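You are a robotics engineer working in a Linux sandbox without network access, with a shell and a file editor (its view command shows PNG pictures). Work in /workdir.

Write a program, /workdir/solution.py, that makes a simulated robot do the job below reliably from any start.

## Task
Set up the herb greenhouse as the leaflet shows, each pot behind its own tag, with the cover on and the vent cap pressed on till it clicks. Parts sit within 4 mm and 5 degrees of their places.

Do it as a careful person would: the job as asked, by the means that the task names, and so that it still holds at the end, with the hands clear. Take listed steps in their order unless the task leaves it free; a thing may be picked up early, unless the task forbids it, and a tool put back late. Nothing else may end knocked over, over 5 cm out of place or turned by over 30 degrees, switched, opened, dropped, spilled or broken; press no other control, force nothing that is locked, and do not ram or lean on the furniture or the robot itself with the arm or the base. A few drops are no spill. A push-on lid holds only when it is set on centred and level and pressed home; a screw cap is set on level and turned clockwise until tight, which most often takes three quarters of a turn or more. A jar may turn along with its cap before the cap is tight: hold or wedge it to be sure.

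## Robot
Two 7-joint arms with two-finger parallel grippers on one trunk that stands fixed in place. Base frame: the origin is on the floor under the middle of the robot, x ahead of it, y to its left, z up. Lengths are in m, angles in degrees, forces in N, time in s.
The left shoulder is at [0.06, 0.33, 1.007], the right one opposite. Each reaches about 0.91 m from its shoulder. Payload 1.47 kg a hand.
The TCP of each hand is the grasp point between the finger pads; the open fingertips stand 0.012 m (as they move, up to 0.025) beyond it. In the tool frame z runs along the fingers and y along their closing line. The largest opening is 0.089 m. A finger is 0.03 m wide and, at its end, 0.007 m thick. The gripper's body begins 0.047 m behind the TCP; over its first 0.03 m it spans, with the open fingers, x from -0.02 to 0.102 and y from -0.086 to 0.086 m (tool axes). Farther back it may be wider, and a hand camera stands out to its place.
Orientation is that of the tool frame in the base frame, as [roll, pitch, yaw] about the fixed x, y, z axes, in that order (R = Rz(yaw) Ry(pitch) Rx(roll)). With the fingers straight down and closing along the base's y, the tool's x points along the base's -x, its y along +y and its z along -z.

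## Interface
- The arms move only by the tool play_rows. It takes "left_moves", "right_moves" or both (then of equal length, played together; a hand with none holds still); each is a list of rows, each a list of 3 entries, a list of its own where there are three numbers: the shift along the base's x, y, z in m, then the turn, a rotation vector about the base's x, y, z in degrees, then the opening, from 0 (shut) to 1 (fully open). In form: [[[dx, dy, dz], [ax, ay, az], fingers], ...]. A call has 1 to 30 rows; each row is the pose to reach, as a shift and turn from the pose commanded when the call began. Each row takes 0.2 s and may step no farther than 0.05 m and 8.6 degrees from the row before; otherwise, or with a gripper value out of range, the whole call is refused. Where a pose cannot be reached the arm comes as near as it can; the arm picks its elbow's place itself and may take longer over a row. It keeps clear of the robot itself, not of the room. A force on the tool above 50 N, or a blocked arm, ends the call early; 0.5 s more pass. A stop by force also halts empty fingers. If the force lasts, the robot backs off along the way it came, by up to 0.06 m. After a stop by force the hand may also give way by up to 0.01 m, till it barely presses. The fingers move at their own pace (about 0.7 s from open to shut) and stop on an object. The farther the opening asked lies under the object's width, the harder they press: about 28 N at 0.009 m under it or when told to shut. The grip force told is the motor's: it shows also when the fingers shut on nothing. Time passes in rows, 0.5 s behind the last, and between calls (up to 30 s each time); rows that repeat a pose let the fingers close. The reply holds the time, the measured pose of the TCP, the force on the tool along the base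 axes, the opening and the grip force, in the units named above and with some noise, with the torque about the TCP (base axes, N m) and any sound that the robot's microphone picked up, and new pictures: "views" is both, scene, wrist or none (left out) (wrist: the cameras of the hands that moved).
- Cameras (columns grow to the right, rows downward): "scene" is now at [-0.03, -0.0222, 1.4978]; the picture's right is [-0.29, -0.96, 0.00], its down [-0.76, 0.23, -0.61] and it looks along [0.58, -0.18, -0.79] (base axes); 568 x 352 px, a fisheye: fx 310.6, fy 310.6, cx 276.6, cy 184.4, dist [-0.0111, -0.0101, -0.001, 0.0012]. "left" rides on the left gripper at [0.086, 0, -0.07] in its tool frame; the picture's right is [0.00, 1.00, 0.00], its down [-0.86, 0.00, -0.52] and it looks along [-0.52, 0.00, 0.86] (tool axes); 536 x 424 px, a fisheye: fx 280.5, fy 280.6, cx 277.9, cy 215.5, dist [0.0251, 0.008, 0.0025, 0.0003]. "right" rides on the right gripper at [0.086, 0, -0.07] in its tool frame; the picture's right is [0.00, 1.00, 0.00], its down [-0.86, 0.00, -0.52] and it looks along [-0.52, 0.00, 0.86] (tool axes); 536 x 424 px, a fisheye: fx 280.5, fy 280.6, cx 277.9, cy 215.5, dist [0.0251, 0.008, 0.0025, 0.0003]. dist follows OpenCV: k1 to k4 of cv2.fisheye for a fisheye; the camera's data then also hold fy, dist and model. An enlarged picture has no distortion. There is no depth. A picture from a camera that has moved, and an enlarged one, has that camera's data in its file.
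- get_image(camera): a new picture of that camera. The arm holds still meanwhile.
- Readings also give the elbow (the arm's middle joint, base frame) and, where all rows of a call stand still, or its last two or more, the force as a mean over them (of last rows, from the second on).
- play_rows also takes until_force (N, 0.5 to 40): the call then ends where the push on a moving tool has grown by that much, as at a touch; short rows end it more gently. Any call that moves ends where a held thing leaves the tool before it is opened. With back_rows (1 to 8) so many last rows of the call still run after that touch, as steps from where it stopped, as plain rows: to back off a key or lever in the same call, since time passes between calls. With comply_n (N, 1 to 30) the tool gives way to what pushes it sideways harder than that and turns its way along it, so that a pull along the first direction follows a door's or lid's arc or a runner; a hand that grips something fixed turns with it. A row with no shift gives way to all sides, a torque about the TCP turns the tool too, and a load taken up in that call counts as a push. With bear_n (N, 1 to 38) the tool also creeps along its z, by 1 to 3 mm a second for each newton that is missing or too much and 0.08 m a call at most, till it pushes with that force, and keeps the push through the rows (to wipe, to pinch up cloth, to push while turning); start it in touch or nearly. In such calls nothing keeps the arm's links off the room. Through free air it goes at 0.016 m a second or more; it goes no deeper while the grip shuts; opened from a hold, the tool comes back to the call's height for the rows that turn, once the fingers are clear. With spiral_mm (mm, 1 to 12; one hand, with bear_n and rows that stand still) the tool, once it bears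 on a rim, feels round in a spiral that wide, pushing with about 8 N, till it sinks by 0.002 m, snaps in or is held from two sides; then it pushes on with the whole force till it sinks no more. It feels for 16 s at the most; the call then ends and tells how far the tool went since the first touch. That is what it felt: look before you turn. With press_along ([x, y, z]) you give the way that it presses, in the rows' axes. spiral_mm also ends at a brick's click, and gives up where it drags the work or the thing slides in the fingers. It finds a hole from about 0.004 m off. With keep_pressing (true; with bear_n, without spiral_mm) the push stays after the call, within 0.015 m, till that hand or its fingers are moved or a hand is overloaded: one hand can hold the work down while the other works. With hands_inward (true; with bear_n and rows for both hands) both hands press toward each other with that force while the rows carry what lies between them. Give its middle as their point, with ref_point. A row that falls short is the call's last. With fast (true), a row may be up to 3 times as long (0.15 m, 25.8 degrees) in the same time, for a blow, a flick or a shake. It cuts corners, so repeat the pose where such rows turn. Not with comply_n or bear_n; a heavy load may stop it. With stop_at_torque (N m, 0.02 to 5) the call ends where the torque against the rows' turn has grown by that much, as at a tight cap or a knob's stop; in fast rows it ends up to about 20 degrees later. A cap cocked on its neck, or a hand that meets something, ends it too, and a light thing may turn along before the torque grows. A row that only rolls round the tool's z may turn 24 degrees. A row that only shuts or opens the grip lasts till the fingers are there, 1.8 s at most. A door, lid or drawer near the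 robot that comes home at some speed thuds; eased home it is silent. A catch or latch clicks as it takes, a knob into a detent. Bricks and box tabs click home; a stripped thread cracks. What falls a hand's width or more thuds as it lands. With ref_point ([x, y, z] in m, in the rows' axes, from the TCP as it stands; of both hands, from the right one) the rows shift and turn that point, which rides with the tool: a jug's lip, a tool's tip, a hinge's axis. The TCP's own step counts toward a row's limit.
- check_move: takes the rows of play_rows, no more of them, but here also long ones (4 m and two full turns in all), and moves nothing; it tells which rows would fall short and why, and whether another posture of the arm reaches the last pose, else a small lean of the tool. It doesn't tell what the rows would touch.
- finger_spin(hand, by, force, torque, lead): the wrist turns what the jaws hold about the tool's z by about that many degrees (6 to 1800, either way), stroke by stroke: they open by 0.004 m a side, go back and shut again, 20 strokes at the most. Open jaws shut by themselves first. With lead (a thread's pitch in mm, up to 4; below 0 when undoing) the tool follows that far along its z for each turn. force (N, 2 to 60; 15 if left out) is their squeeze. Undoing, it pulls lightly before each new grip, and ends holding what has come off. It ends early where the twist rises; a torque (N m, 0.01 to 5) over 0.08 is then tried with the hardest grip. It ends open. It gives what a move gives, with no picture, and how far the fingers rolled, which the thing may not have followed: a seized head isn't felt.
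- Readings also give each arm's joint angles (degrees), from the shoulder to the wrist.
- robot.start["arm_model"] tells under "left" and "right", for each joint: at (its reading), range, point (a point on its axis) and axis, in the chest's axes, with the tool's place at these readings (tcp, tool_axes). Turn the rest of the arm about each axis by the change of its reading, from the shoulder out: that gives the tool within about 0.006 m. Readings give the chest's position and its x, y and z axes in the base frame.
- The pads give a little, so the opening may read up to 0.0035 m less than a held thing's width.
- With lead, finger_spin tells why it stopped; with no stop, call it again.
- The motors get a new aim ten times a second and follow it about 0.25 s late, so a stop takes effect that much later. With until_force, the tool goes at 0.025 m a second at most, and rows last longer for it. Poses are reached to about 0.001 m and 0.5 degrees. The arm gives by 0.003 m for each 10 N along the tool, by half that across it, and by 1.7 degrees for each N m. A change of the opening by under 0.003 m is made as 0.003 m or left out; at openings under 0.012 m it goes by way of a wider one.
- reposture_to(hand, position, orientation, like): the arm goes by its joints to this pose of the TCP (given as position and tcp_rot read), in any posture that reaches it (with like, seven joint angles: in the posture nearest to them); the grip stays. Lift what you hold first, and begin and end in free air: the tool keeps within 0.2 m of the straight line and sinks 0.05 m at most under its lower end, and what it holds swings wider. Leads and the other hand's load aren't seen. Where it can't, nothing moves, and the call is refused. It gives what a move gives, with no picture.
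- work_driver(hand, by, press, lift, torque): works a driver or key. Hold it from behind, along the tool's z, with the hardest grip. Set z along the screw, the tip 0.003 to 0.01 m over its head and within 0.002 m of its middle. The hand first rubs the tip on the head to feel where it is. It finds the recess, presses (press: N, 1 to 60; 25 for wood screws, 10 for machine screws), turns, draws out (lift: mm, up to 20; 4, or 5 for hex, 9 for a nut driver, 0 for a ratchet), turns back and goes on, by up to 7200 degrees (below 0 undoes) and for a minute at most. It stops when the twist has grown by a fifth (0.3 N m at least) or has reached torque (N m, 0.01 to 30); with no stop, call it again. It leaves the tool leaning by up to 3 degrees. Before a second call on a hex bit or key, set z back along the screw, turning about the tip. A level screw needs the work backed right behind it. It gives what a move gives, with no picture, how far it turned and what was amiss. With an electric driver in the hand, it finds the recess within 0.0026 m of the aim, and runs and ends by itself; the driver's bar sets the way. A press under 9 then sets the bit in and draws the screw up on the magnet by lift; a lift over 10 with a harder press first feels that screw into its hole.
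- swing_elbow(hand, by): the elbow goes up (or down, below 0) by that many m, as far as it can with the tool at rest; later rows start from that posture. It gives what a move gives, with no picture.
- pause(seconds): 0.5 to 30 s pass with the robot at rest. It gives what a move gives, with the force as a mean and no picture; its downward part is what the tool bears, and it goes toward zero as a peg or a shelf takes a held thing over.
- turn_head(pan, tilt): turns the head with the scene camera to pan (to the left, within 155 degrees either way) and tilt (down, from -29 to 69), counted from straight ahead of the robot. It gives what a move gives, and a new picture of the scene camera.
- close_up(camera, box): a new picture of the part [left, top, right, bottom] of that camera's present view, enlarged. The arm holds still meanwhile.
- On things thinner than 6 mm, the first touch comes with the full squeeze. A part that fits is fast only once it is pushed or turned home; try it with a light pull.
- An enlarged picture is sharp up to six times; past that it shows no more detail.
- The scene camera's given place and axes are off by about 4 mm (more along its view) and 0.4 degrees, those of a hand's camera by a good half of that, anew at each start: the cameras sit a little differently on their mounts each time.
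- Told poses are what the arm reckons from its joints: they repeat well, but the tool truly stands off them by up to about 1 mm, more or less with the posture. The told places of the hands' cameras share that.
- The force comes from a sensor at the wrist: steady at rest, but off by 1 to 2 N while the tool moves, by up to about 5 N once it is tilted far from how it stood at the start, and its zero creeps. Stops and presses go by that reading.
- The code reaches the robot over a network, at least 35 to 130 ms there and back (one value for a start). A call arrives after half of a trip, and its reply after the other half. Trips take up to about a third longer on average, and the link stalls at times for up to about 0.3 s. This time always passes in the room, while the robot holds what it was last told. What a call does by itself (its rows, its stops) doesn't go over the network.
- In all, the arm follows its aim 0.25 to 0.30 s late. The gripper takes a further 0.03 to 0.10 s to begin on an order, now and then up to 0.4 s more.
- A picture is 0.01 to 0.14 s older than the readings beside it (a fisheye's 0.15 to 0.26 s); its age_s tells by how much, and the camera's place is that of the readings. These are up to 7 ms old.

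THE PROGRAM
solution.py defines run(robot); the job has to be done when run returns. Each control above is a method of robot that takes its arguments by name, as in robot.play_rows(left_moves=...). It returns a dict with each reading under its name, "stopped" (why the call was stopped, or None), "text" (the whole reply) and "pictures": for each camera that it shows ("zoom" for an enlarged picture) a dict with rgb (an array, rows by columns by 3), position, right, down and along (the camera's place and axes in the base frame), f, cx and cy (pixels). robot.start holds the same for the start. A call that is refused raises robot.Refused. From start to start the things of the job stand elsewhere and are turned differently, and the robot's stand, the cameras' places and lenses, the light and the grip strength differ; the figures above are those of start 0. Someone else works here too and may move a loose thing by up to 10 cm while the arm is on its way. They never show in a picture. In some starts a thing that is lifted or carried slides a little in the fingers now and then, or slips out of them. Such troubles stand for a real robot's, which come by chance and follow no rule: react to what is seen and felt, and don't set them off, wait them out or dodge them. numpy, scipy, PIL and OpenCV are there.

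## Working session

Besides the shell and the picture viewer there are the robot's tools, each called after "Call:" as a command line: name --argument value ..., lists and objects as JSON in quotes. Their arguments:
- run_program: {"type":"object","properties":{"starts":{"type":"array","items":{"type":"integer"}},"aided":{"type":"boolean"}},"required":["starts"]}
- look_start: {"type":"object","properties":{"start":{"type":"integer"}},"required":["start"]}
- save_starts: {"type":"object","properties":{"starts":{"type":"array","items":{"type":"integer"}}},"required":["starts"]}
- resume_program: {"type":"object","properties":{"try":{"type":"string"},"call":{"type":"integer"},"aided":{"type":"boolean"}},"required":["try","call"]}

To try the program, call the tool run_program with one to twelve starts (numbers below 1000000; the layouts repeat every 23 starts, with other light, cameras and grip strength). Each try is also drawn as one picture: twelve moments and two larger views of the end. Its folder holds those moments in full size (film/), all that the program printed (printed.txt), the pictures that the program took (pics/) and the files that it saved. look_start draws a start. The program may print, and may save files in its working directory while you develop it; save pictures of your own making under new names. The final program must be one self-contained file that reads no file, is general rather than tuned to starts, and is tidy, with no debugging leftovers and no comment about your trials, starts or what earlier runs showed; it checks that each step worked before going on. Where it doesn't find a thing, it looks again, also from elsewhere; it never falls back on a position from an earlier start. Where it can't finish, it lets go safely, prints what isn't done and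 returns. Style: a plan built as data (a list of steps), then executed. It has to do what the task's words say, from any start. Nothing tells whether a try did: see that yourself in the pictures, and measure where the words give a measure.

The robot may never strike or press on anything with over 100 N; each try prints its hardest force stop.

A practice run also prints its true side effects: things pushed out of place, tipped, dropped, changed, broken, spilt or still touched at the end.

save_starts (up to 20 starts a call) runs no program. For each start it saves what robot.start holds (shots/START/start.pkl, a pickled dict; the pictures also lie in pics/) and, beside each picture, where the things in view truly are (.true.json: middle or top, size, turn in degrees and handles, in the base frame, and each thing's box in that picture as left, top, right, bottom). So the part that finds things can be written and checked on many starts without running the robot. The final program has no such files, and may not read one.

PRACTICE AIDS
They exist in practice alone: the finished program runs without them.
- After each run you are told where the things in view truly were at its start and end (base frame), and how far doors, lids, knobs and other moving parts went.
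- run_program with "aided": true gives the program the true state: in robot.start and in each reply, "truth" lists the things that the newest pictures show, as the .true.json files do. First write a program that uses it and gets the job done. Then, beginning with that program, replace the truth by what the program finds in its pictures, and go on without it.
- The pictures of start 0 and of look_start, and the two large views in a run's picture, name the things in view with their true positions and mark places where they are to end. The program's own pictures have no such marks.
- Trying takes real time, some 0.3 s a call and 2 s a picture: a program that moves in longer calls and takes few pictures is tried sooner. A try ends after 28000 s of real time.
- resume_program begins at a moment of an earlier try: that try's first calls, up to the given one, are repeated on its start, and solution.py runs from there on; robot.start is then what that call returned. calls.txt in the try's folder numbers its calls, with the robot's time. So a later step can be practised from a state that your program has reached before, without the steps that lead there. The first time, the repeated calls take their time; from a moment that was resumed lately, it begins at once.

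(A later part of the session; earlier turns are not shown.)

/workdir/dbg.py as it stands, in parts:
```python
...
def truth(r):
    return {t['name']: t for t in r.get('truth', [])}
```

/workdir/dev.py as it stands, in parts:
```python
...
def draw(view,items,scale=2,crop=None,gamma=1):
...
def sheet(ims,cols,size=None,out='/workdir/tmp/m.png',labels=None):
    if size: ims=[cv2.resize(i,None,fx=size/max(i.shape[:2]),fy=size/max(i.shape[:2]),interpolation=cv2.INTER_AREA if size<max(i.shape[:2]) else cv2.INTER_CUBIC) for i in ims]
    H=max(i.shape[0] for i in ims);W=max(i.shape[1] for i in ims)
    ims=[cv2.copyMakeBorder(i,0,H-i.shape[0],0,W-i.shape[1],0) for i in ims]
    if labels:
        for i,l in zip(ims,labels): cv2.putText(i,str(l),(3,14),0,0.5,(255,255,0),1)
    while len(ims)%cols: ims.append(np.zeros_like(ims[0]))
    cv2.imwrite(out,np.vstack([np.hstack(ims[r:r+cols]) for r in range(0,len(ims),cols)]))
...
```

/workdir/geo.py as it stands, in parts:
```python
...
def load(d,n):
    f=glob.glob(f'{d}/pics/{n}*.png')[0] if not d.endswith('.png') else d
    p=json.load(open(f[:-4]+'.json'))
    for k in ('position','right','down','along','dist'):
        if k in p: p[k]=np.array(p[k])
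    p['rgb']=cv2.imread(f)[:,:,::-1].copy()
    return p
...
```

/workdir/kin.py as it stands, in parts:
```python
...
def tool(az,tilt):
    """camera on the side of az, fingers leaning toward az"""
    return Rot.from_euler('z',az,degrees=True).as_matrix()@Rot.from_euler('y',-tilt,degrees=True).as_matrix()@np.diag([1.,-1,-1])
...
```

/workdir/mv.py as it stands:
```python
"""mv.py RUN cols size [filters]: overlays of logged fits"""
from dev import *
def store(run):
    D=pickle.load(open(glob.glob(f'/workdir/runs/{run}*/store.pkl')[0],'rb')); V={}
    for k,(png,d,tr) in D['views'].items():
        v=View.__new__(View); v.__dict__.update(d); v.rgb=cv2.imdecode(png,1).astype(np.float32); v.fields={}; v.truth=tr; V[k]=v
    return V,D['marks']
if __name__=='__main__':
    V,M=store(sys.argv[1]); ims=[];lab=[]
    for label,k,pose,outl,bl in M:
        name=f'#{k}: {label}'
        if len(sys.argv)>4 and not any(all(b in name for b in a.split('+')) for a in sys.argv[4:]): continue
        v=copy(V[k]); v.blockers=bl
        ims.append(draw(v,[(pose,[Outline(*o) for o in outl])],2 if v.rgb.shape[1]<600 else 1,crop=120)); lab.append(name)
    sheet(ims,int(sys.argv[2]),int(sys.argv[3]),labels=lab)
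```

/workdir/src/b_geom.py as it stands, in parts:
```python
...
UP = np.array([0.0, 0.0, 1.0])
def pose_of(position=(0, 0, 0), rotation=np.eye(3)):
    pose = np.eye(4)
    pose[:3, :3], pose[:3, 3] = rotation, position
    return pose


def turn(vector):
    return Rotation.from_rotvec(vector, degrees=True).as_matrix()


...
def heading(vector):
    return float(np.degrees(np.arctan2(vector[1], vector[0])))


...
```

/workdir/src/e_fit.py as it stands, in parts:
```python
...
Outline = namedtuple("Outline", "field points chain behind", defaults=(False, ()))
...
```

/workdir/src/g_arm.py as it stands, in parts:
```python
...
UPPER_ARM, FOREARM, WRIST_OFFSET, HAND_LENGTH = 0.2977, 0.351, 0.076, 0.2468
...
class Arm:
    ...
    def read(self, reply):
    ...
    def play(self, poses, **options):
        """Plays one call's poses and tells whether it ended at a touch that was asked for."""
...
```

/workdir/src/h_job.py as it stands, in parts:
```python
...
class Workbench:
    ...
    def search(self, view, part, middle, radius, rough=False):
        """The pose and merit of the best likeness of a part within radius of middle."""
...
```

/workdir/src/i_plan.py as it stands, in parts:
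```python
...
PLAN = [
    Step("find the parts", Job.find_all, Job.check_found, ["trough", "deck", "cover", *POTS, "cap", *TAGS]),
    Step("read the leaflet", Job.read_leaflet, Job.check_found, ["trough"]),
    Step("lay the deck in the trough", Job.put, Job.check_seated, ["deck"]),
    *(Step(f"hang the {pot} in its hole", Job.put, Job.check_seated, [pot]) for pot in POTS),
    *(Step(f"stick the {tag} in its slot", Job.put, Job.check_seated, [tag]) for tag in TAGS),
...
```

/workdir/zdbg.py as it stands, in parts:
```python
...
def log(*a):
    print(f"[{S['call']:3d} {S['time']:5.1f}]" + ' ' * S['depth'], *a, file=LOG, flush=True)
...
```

```bash
cd /workdir; for s in 1 2 4 5; do grep -h 'cover' runs/021_start$s/log.txt | grep -v 'search cover 0.[0-4]\|^\[ *[0-9] ' | sed 's/  */ /g' | cut -c1-170 | head -14; echo; done; grep 'deck' runs/021_start5/log.txt | sed 's/  */ /g' | cut -c1-170 | sed -n '5,22p'
```

```text
[140 275.3] === PUT cover
[146 293.0] search cover 0.83 [ 706. -289.2 749.3] y-89.7 t0.0 | err [ 0. 0.8 -0.2] yaw 0.3 true tilt 0
[148 297.3] TROUBLE in take the cover is no longer where it was
[148 297.3] take cover sup 0.58 seen 0.95 moved [-0.3 -0.2 -1.9 0. 0. 0. ] | err [-0.2 0.6 -2.1] yaw 0.3 true tilt 0
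[148 297.3] TROUBLE in put the cover is no longer where it was
[148 297.3] === PUT cover
[150 301.5] search cover 0.91 [ 704.6 -289. 749.3] y-89.8 t0.0 | err [-1.4 1. -0.2] yaw 0.2 true tilt 0
[156 313.8] take cover sup 0.73 seen 0.95 moved [1.1 0.1 0.3 0. 0. 0. ] | err [-0.3 1.1 0.1] yaw 0.3 true tilt 0
[158 319.8] load(1) cover sup 0.98 seen 0.88 moved [-0.5 -0.1 -0.6 0.1 0.2 0.1] | err [-1.4 0.2 -0.9] yaw 0.3 true tilt 0
[161 323.4] load(1) cover sup 0.87 seen 0.88 moved [ 0.2 -0.1 0.3 -0.1 -0.1 0.1] | err [-0.8 -0.1 -1.2] yaw 0.4 true tilt 0
[163 331.5] let go cover over seat [0.5 0.2 0.5]
[166 334.7] TROUBLE in check_seated the cover does not sit in its place
[166 334.7] seated cover sup 0.75 seen 0.89 moved [ 2.5 -3.3 2.1 -2.1 -0.8 -0.5] | err [ 0.1 -1.7 1.5] yaw -0.3 true tilt 0
[166 334.7] === PUT cover

[140 258.3] === PUT cover
[146 274.4] search cover 0.88 [ 701.7 -333.9 750.3] y-92.1 t0.0 | err [-0.3 0.1 0.8] yaw -0.1 true tilt 0
[152 284.7] take cover sup 0.85 seen 0.90 moved [-0.4 0.1 0.7 0. 0. -0. ] | err [-0.7 0.2 1.4] yaw -0.1 true tilt 0
[154 290.1] load(1) cover sup 0.93 seen 0.83 moved [-0.3 -0.1 -1. 0. 0.1 0.2] | err [ 0.2 -0.4 -0. ] yaw -0.2 true tilt 0
[157 293.5] load(1) cover sup 0.98 seen 0.83 moved [ 0. 0. 0. 0. -0. -0.1] | err [-0.9 0. 0.3] yaw -0.3 true tilt 0
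[159 301.0] let go cover over seat [0.8 0.2 0.2]
[162 304.1] TROUBLE in check_seated the cover does not sit in its place
[162 304.1] seated cover sup 0.90 seen 0.81 moved [ 2.3 -3.3 0.5 -2. -0.8 -0.4] | err [ 0.2 -1.6 -0.1] yaw 0.1 true tilt 0
[162 304.1] === PUT cover
[179 333.0] search cover 0.61 [684.8 63.6 738.7] y-9.1 t0.0 | err [ -9.2 7.6 -55.8] yaw 0.9 true tilt 0
[179 333.0] search cover 0.51 [683.1 53.9 738.7] y-9.4 t0.0 | err [-10.9 -2.1 -55.8] yaw 0.6 true tilt 0
[185 347.5] TROUBLE in put the cover is nowhere to be seen
[185 347.5] === PUT cover
[198 365.9] search cover 0.62 [684.6 63.6 738.7] y-9.1 t0.0 | err [ -9.4 7.6 -55.8] yaw 0.9 true tilt 0

[156 296.9] === PUT cover
[162 313.4] search cover 0.91 [ 685.3 -389.6 749.9] y82.9 t0.0 | err [ 0.3 -0.6 0.4] yaw -0.1 true tilt 0
[168 325.1] TROUBLE in take the cover slipped out of the fingers
[168 325.1] take cover sup 0.88 seen 0.95 moved [-0.4 0.1 0.6 0. 0. 0. ] | err [-0.1 -0.5 1. ] yaw -0.1 true tilt 0
[168 325.1] TROUBLE in put the cover slipped out of the fingers
[168 325.1] === PUT cover
[170 329.4] search cover 0.88 [ 682.7 -388. 749.9] y81.8 t0.0 | err [-1.3 0. 0.4] yaw -0.2 true tilt 0
[176 341.5] take cover sup 0.87 seen 0.95 moved [ 0.5 -0.1 0.6 0. 0. 0. ] | err [-0.8 -0. 0.9] yaw -0.2 true tilt 0
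[178 348.0] load(13) cover sup 0.85 seen 0.89 moved [ 3. 0.2 -0.4 -0.1 -1.8 6.3] | err [ 1. -0.4 0.2] yaw 0.3 true tilt 0
[181 351.5] load(10) cover sup 0.91 seen 0.89 moved [ 5.8 0. -0.5 -0.1 -4.5 -1.1] | err [ 0.1 0.3 -0.1] yaw 0.1 true tilt 2
[183 359.1] let go cover over seat [ 0.7 -0.1 0.1]
[186 362.1] TROUBLE in check_seated the cover does not sit in its place
[186 362.1] seated cover sup 0.74 seen 0.89 moved [ 1.9 3.3 2.1 2.3 -0.5 -0.1] | err [1.1 1.6 1.1] yaw 0.0 true tilt 0
[186 362.1] === PUT cover

[177 323.5] === PUT cover
[183 340.5] search cover 0.97 [ 689.6 -282.1 750. ] y86.9 t0.0 | err [-0.4 1.9 0.5] yaw -0.1 true tilt 0
[189 352.6] take cover sup 0.82 seen 0.95 moved [ 0.1 -0.2 -0.1 0. 0. 0.1] | err [-0.2 1.7 0.4] yaw -0.0 true tilt 0
[191 358.7] load(1) cover sup 0.96 seen 0.87 moved [ 0.4 0.7 -0.3 0.4 -0.1 -0. ] | err [-0.3 0.6 0.1] yaw -0.1 true tilt 0
[194 362.2] load(1) cover sup 0.89 seen 0.87 moved [-0.2 0. -0.1 0. 0.1 0.1] | err [-1.1 1.3 0.3] yaw 0.1 true tilt 1
[196 370.0] let go cover over seat [ 1. 0. -0.1]
[199 373.2] seated cover sup 0.81 seen 0.89 moved [ 2.6 -1.9 1.2 -1.3 -1. -0.4] | err [0.5 0.3 1.4] yaw -0.3 true tilt 0
[213 407.7] seat cover sup 1.00 seen 1.00 moved [-1.4 3. 0. 0. 0. 0. ] 
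[216 410.4] seat cover sup 0.00 seen 0.00 moved [0. 0. 0. 0. 0. 0.] 

[ 9 23.2] === PUT deck
[ 13 33.2] search deck 1.00 [ 696.4 -151. 765.1] y87.0 t0.0 | err [0.4 2. 0.1] yaw 0.0 true tilt 0
[ 19 47.0] take deck sup 0.76 seen 0.98 moved [-0.3 -1. 1.1 0. 0. 0.1] | err [0.2 1.1 1.2] yaw 0.1 true tilt 0
[ 21 52.7] load(1) deck sup 0.89 seen 0.96 moved [-0.6 -0. 0.5 0.2 -0.3 0. ] | err [-0.3 1.3 1.4] yaw 0.0 true tilt 0
[ 24 56.5] load(1) deck sup 0.92 seen 0.96 moved [ 0. -0.1 -0. 0. -0.1 -0. ] | err [-1. 0.9 1.8] yaw -0.0 true tilt 0
[ 28 62.4] load(1) deck sup 0.93 seen 0.96 moved [ 0. 0.3 0.6 1.8 -0.5 0. ] | err [-1.3 1.3 2.1] yaw 0.0 true tilt 1
[ 32 68.1] load(1) deck sup 0.95 seen 0.96 moved [ 0. -0. 0.2 0.1 -0.3 0. ] | err [-0.1 0.2 1.5] yaw 0.2 true tilt 1
[ 36 73.7] load(1) deck sup 0.93 seen 0.96 moved [ 0. -0. 0.2 -0.1 -0.5 0. ] | err [-1.2 1.3 2. ] yaw 0.2 true tilt 0
[ 40 79.7] load(1) deck sup 0.96 seen 0.96 moved [ 0.1 -0.1 0.1 0.2 -0.2 -0.2] | err [-0.2 1.1 1.6] yaw 0.1 true tilt 0
[ 44 85.7] load(1) deck sup 0.89 seen 0.96 moved [-0. 0.1 0.4 0.4 -0.5 0. ] | err [-0.8 0.9 1.3] yaw 0.0 true tilt 0
[ 45 89.4] let go deck over seat [ 1.1 -1.2 2.4]
[ 48 92.6] TROUBLE in check_seated the deck does not sit in its place
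[ 48 92.6] seated deck sup 0.66 seen 1.00 moved [ 2. -0. 6.3 -0.1 -2.9 0.1] | err [0.3 1.3 1.1] yaw 0.2 true tilt 7
[ 48 92.6] === PUT deck
[ 50 95.2] search deck 0.74 [708.4 115.2 799. ] y6.3 t0.0 | err [1.4 2.2 0. ] yaw 0.3 true tilt 7
[ 56 107.3] take deck sup 0.59 seen 0.98 moved [ 0.2 -0.8 1.9 0. 0. -0. ] | err [1.6 1.5 1.9] yaw 0.2 true tilt 7
[ 58 109.8] load(1) deck sup 0.89 seen 0.96 moved [-0.6 -0.1 -0.4 0.9 -6.8 -0.2] | err [-0.6 0.4 1.8] yaw 0.0 true tilt 7
[ 61 113.5] load(1) deck sup 0.87 seen 0.96 moved [-0. -0.1 -0. 0.1 -0.1 -0. ] | err [-1.3 1.1 1.3] yaw 0.1 true tilt 0
```

```bash
cd /workdir
sed -n '/PUT deck/,/PUT basil/p' runs/021_start5/log.txt | grep 'trough\|as much\|let go' | sed 's/  */ /g' | cut -c1-130 | head -14; python3 - <<'E'
import pickle
s=pickle.load(open('/workdir/shots/0/start.pkl','rb'))
print(s['arm_model']['left']['range'],s['arm_model']['right']['range'])
E
cat > t.py <<'E'
from mv import *
ims=[];lab=[]
for run,keys in (('021_start1',['seated cover']),('021_start2',['seated cover']),('021_start5',['seated cover','seated deck','trough trough'])):
    V,M=store(run)
    for key in keys:
        label,k,pose,outl,bl=[m for m in M if m[0]==key][0]
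        v=copy(V[k]); v.blockers=bl; ims.append(draw(v,[(pose,[Outline(*o) for o in outl])],2)); lab.append(run+key)
for run,k in (('021_start3',141),('021_start6',60)):
    V,M=store(run); k=min(x for x in V if x>=k); ims.append(draw(V[k],[],2)); lab.append(run+str(k))
V,M=store('021_start6'); ims.append(draw(V[64],[],2))
sheet(ims,3,640,labels=lab)
E
python3 t.py
```

```text
[ 11 29.8] search trough 1.00 [705.9 114.3 740.1] y6.1 t0.0 | err [-0.1 2.3 0.1] yaw 0.1 true tilt 0
[ 21 52.7] trough trough sup 0.94 seen 0.19 moved [ 0.1 -0.5 0. 0. 0. -0. ] | err [-0. 1.8 0.1] yaw 0.0 true tilt 0
[ 45 89.4] let go deck over seat [ 1.1 -1.2 2.4]
[ 58 109.8] trough trough sup 1.00 seen 0.21 moved [ 0.1 -0.8 0. 0. 0. -0.1] | err [-0. 1.5 0.1] yaw 0.0 true tilt 0
[ 62 117.4] let go deck over seat [0.5 0.1 0.7]
[[-175.0, 175.0], [-116.0, 118.0], [-175.0, 175.0], [-3.0, 181.0], [-175.0, 175.0], [-95.0, 178.0], [-175.0, 175.0]] [[-175.0, 175.0], [-116.0, 118.0], [-175.0, 175.0], [-3.0, 181.0], [-175.0, 175.0], [-95.0, 178.0], [-175.0, 175.0]]
```

View /workdir/tmp/m.png

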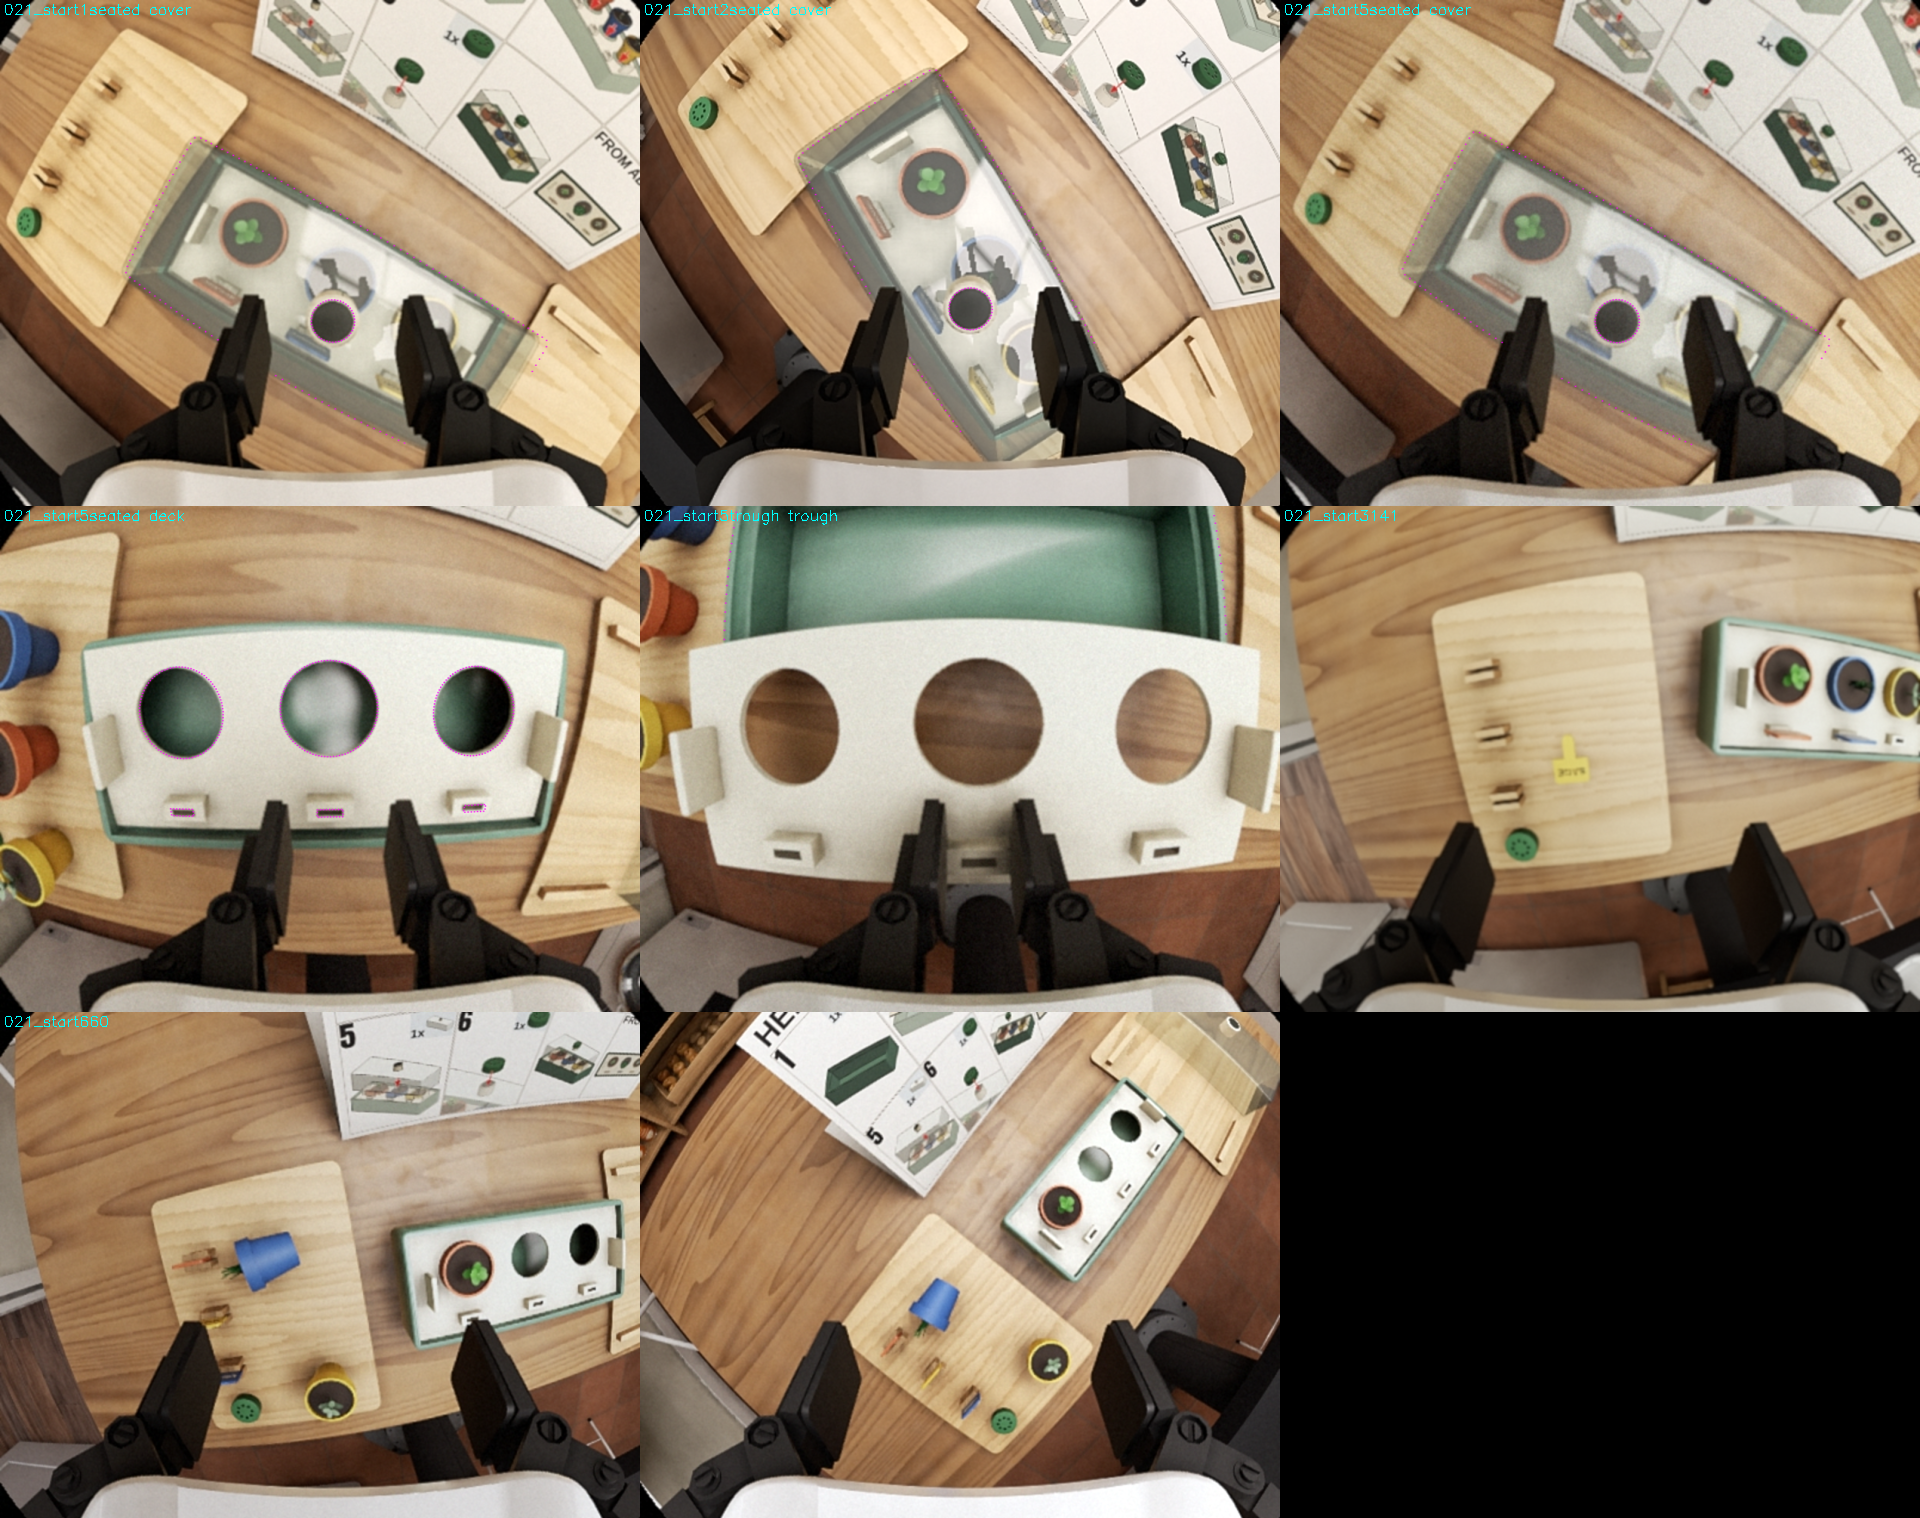

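```bash
cd /workdir; sed -n '/PUT deck/,/PUT basil/p' runs/021_start5/log.txt | grep '\. r play' | sed 's/  */ /g' | cut -c1-110 | sed -n '6,32p'; echo; for s in 1 2 3 4 6; do grep -B1 'let go deck' runs/021_start$s/log.txt | sed 's/  */ /g' | cut -c1-110; done; python3 - <<'E'
from mv import *
for s in range(1,7):
    V,M=store(f'021_start{s}'); last={}; out=[]
    for k in sorted(V):
        for n,t in V[k].truth.items():
            if n in last and k<20 and norm(np.subtract(t['centre'],last[n]))>0.003: out.append((k,n,last[n],t['centre']))
            last[n]=t['centre']
    L=open(f'runs/021_start{s}/log.txt').read()
    print(s,out,[ (n,L.count('seat deck sup')) for n in ['']], [l.split('let go')[1].strip() for l in L.split('\n') if 'let go' in l and 'tag' in l])
E
```

```text
[ 18 45.4] . r play 2 [ 694.6 -185.5 796.2] w 0.0241 g 20.1 F [ 0.1 -0.7 0.5] [-21 52 39 84 -13 49 -74] 
[ 19 47.0] . r play 5 [ 694.4 -185.7 825.6] w 0.0241 g 20.0 F [-0.3 -0.5 -0.6] [-22 49 40 84 -12 52 -74] 
[ 20 52.7] . r play 25 [562.9 98.8 863.7] w 0.0241 g 20.2 F [ 0.1 0.5 -1. ] [ 33 33 13 94 -30 40 57] 
[ 22 54.8] . r play 6 [673.1 111. 863. ] w 0.0241 g 20.0 F [ 0.2 0.3 -1.2] [ 32 54 12 60 -26 52 45] 
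[ 23 56.5] . r play 5 [673.3 110.6 848.3] w 0.0241 g 20.3 F [ 0.1 0.4 -1. ] [ 32 55 12 60 -26 51 45] 
[ 25 59.4] . r play 18 [673.3 111.8 833.1] w 0.0241 g 19.5 F [ 0. 0.3 -1.1] [ 32 57 12 59 -26 51 45] stopped i
[ 26 60.9] . r play 4 [673.6 111.3 850.4] w 0.0241 g 20.3 F [-0.1 0.6 -0.9] [ 32 56 12 58 -25 53 44] 
[ 27 62.4] . r play 4 [673.2 111.2 848.4] w 0.0241 g 19.5 F [-0.1 0.5 -1.1] [ 32 56 12 58 -25 52 44] 
[ 29 65.4] . r play 19 [673.9 112.1 835.7] w 0.0241 g 19.8 F [0.1 0.4 0.2] [ 33 58 11 56 -26 53 44] stopped in
[ 30 66.6] . r play 3 [673.1 111.7 847.7] w 0.0241 g 19.8 F [ 0.1 0.5 -1. ] [ 33 57 11 56 -26 54 44] 
[ 31 68.1] . r play 4 [674.6 111.7 848. ] w 0.0241 g 20.1 F [ 0. 0.6 -1.1] [ 33 58 11 54 -25 56 43] 
[ 33 70.9] . r play 18 [676.1 112.7 835.9] w 0.0241 g 20.1 F [0.4 0.6 0.3] [ 33 59 11 54 -25 54 44] stopped in
[ 34 72.2] . r play 3 [674.9 111.9 847.7] w 0.0241 g 19.6 F [ 0.1 0.5 -1. ] [ 33 58 11 54 -25 56 43] 
[ 35 73.7] . r play 4 [672.6 111.7 849.2] w 0.0241 g 19.8 F [ 0.3 0.3 -1.2] [ 33 57 11 55 -25 55 44] 
[ 37 76.7] . r play 19 [672.2 111.1 833.7] w 0.0241 g 19.9 F [ 0.9 0.6 -1.4] [ 33 58 11 55 -25 55 44] stopped 
[ 38 78.2] . r play 4 [672.2 111.5 849.6] w 0.0241 g 19.5 F [ 0. 0.5 -1.2] [ 33 57 11 55 -25 56 43] 
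[ 39 79.7] . r play 4 [673.7 113.6 849. ] w 0.0241 g 20.0 F [ 0. 0.4 -1.2] [ 33 58 11 53 -25 57 43] 
[ 41 82.7] . r play 19 [674.2 113.4 834.3] w 0.0244 g 19.8 F [-0.2 0.2 -0.2] [ 33 60 11 53 -24 56 43] stopped 
[ 42 84.2] . r play 4 [673.8 112.9 848. ] w 0.0244 g 20.1 F [ 0.1 0.4 -1.1] [ 34 59 11 52 -24 58 42] 
[ 43 85.7] . r play 4 [673.3 110.5 848.5] w 0.0244 g 19.7 F [ 0.1 0.4 -1.1] [ 33 58 11 53 -24 57 43] 
[ 45 89.4] . r play 19 [675.2 110.7 825.6] w 0.0244 g 20.0 F [0.1 0.3 0.5] [ 33 61 10 52 -24 56 43] stopped in
[ 46 90.7] . r play 2 [675.7 109.9 825.8] w 0.0356 g 0.1 F [0.1 0.5 0. ] [ 33 60 10 53 -24 56 43] 
[ 47 92.6] . r play 6 [674.7 109.9 875.7] w 0.0356 g 0.0 F [ 0.2 0.4 -0.1] [ 34 58 11 50 -23 61 41] 
[ 49 95.2] . r play 9 [679.7 92.3 970.8] w 0.0884 g 0.1 F [0.1 0.2 0.1] [ 18 38 22 77 -21 38 12] 
[ 51 99.5] . r play 9 [672.4 111.3 878.4] w 0.0403 g 0.1 F [ 0. 0.3 -0.1] [ 34 49 7 67 -26 46 47] 
[ 53 100.7] . r play 1 [672.6 110.4 876.3] w 0.0403 g 0.1 F [ 0.2 0.5 -0.1] [ 34 49 7 67 -26 45 47] 
[ 54 104.2] . r play 14 [672.8 110.4 830.5] w 0.0403 g 0.1 F [ 0.1 0.6 -0.1] [ 34 52 6 69 -27 40 49] 

[ 25 62.8] . r play 19 [676.6 96.5 824. ] w 0.024 g 27.4 F [-0.3 -0.4 0.1] [ 33 52 6 71 -29 39 52] stopped in 
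[ 25 62.8] let go deck over seat [0.7 0.3 0.5]
[ 25 59.2] . r play 18 [659.7 62.1 823.4] w 0.024 g 28.2 F [-0.3 -0.3 0.5] [ 29 49 12 74 -32 47 64] stopped in
[ 25 59.2] let go deck over seat [0.3 0.6 0. ]
[ 26 62.4] . r play 19 [659.9 0.8 825.2] w 0.0241 g 25.0 F [-0.4 0. -0.2] [ 28 40 5 91 -39 35 72] stopped in r
[ 26 62.4] let go deck over seat [0.3 0.4 0.5]
[ 25 59.0] . r play 19 [671.4 -11.2 822.7] w 0.0239 g 27.9 F [-0.5 0.2 0.5] [ 18 42 14 88 -32 37 52] stopped i
[ 25 59.0] let go deck over seat [0.4 0.5 0. ]
[ 25 59.4] . r play 19 [663.8 -3.8 822.9] w 0.024 g 27.5 F [ 0. 0.8 -0.3] [ 19 42 15 87 -31 39 51] stopped in 
[ 25 59.4] let go deck over seat [ 0. 0.4 -0.2]
1 [] [('', 15)] ['basil tag over seat [ 0.  -0.   0.2]', 'chives tag over seat [ 0.2 -0.  -0.1]', 'sage tag over seat [-0.   0.1  0.6]']
2 [] [('', 15)] ['basil tag over seat [ 0.8 -0.8  1.1]', 'chives tag over seat [-0.  -0.3  0.7]', 'sage tag over seat [ 0.  -0.6  1. ]']
3 [] [('', 12)] ['basil tag over seat [ 0.3 -0.4 -1. ]', 'chives tag over seat [-0.2  0.1 -0.9]']
4 [] [('', 15)] ['basil tag over seat [-0.1 -0.3 -0.4]', 'chives tag over seat [ 0.2 -0.7 -0.9]', 'sage tag over seat [-0.3 -0.5 -0.1]']
5 [] [('', 15)] ['basil tag over seat [0.7 0.4 0.2]', 'chives tag over seat [ 0.1 -0.  -0.4]', 'sage tag over seat [ 0.3 -0.2  0.3]']
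6 [] [('', 2)] []
```

```bash
cd /workdir; cat kin.py | head -40; cat > t.py <<'E'
from dev import *
import re
S=pickle.load(open('shots/0/start.pkl','rb'))
def fk(side,q):
    m=S['arm_model'][side]; T=np.eye(4)
    for a,p,ax,qi in zip(m['at'],m['point'],m['axis'],q):
        R=turn(np.array(ax)*(qi-a)); T=T@pose_of(np.array(p)-R@p,R)
    return pose_of(S['chest position'])@T@pose_of(m['tcp'],np.array(m['tool_axes']).T)
def unit(v): return v/norm(v,axis=-1,keepdims=True)
def model(sh,tool):
    z=tool[:3,2]; hand=tool[:3,3]-HAND_LENGTH*z; elbow=sh
    for _ in range(3):
        side=unit(elbow-hand-((elbow-hand)@z)*z); wrist=hand+WRIST_OFFSET*side
        reach=norm(wrist-sh); d=(wrist-sh)/reach; along=min((reach**2+UPPER_ARM**2-FOREARM**2)/(2*reach),UPPER_ARM)
        elbow=sh+along*d+np.sqrt(UPPER_ARM**2-along**2)*unit(UP-d[2]*d)
    f=unit(wrist-elbow); bend=np.degrees(np.arccos(f@z)); j7=heading(-side@tool[:3,:3])
    n=unit(np.cross(UP,d)); b=z-(z@f)*f; j5=np.degrees(np.arctan2(b@n,b@np.cross(n,f)))
    return reach,bend,j5,j7
rows=[]
for f in glob.glob('runs/021_*/log.txt'):
    for l in open(f):
        m=re.search(r'\. ([lr]) play.*F \[.*?\] \[(.*?)\]',l)
        if m:
            side={'l':'left','r':'right'}[m[1]]; q=np.array(m[2].split(),float); T=fk(side,q)
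            sh=np.add(S['chest position'],S['arm_model'][side]['point'][1]); r=model(sh,T)
            rows.append([m[1]=='l',*q,*r])
R=np.array(rows)
for s in (0,1):
    A=R[R[:,0]==s]; A=A[np.argsort(A[:,7])][::len(A)//9]
    print(A[:,1:].round(2))
E
python3 t.py
```

```text
import numpy as np, pickle
from scipy.spatial.transform import Rotation as Rot
from scipy.optimize import least_squares
S=pickle.load(open('/workdir/shots/0/start.pkl','rb'))
def fk(side,q,links=False):
    m=S['arm_model'][side]; R=np.eye(3); t=np.array(S['chest position']); pts=[]
    for i in range(7):
        a=np.array(m['axis'][i]); a=a/np.linalg.norm(a); p=np.array(m['point'][i])
        pts.append(R@p+t)
        Ri=Rot.from_rotvec(a*np.radians(q[i]-m['at'][i])).as_matrix()
        t=t+R@(p-Ri@p); R=R@Ri
    out=R@np.array(m['tcp'])+t, R@np.array(m['tool_axes']).T
    return out+(pts,) if links else out
def tool(az,tilt):
    """camera on the side of az, fingers leaning toward az"""
    return Rot.from_euler('z',az,degrees=True).as_matrix()@Rot.from_euler('y',-tilt,degrees=True).as_matrix()@np.diag([1.,-1,-1])
def ik(side,p,R,q0=None):
    m=S['arm_model'][side]; rg=np.array(m['range'])
    if q0 is None: q0=np.array([0,30,0,80,0,50,0.])
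    def f(q):
        P,Q=fk(side,q)
        return np.r_[(P-p)*1000,Rot.from_matrix(Q@R.T).as_rotvec(degrees=True)*5,0.002*(q-q0)]
    r=least_squares(f,q0,bounds=(rg[:,0],rg[:,1]))
    return r.x,np.linalg.norm(r.fun[:6])
if __name__=='__main__':
    np.set_printoptions(precision=3,suppress=True)
    print(fk('right',[34.7, 62.4, -29.2, 24.5, 22.9, 88.9, -157.4],True))
    print(fk('left',[28.3, 21.5, -29.4, 98.3, 11.6, 63.2, 175.3]))
    for side,p,az in [('left',[0.72,-0.13,0.87],0),('left',[0.72,-0.13,0.87],-30),('left',[0.70,-0.13,0.87],-15),('left',[0.70,-0.13,0.87],5),('left',[0.78,0.45,0.87],0),('right',[0.73,0.11,0.9],0),('right',[0.73,0.11,0.9],35),('right',[0.73,0.11,0.9],50),('right',[0.73,0.11,0.84],-15),('right',[0.73,0.07,0.84],-15),('right',[0.7,-0.15,0.84],90),('right',[0.7,-0.3,0.84],90)]:
        print(side,p,az)
        for tilt in [10,15,20,25,30,35]:
            q,e=ik(side,np.array(p),tool(az,tilt)); print('   ',tilt,q.round(0),round(e,1))
[[-33.    50.    39.    86.    -5.    54.   -95.     0.56  69.55  26.57 108.73]
 [-30.    47.    38.    86.    -8.    53.   -81.     0.55  67.44  22.17  94.76]
 [-26.   -15.    -3.   121.     5.    65.   -31.     0.43  77.75   5.54  30.66]
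 [-10.    25.    31.   108.   -12.    27.    -9.     0.48  39.55   9.81  22.49]
 [ 21.    50.    21.    69.   -23.    35.    10.     0.6   45.77   1.46   2.48]
 [ 17.    41.    24.    79.   -24.    34.    14.     0.57  44.47   1.06   0.03]
 [ 33.    60.    11.    53.   -24.    56.    43.     0.63  66.84 -11.43 -36.03]
 [ 17.    38.    16.    87.   -30.    41.    50.     0.55  50.33 -12.98 -38.22]
 [ 19.    41.    20.    67.   -36.    62.    63.     0.6   69.94 -19.33 -52.41]
 [ 16.    35.    -6.    92.   -35.    48.    94.     0.53  59.45 -34.02 -88.27]]
[[ -13.     18.      2.    125.     50.     37.   -112.      0.4    45.84  -41.41 -101.38]
 [ -17.     27.     27.     73.     10.     62.    -48.      0.59   76.06  -22.74  -50.47]
 [  -3.     37.     25.     81.     -5.     50.    -36.      0.57   63.21  -12.42  -43.59]
 [  -9.     32.     31.     97.     -7.     33.    -25.      0.52   46.52  -15.76  -37.05]
 [ -15.     21.     14.    115.     -9.     30.      4.      0.45   42.39   -0.34   -2.43]
 [   6.     36.     21.     76.    -14.     56.      8.      0.58   67.78   -0.91    0.28]
 [   9.     28.     17.     98.    -21.     34.     26.      0.51   44.97    6.01   15.57]
 [  41.     34.    -16.     87.     -5.     42.     39.      0.55   55.49   14.87   42.34]
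 [  30.     48.     11.     69.    -28.     48.     52.      0.6    58.11   15.01   43.2 ]
 [  34.     57.      3.     59.    -29.     59.     85.      0.62   69.69   23.7    78.69]]
```

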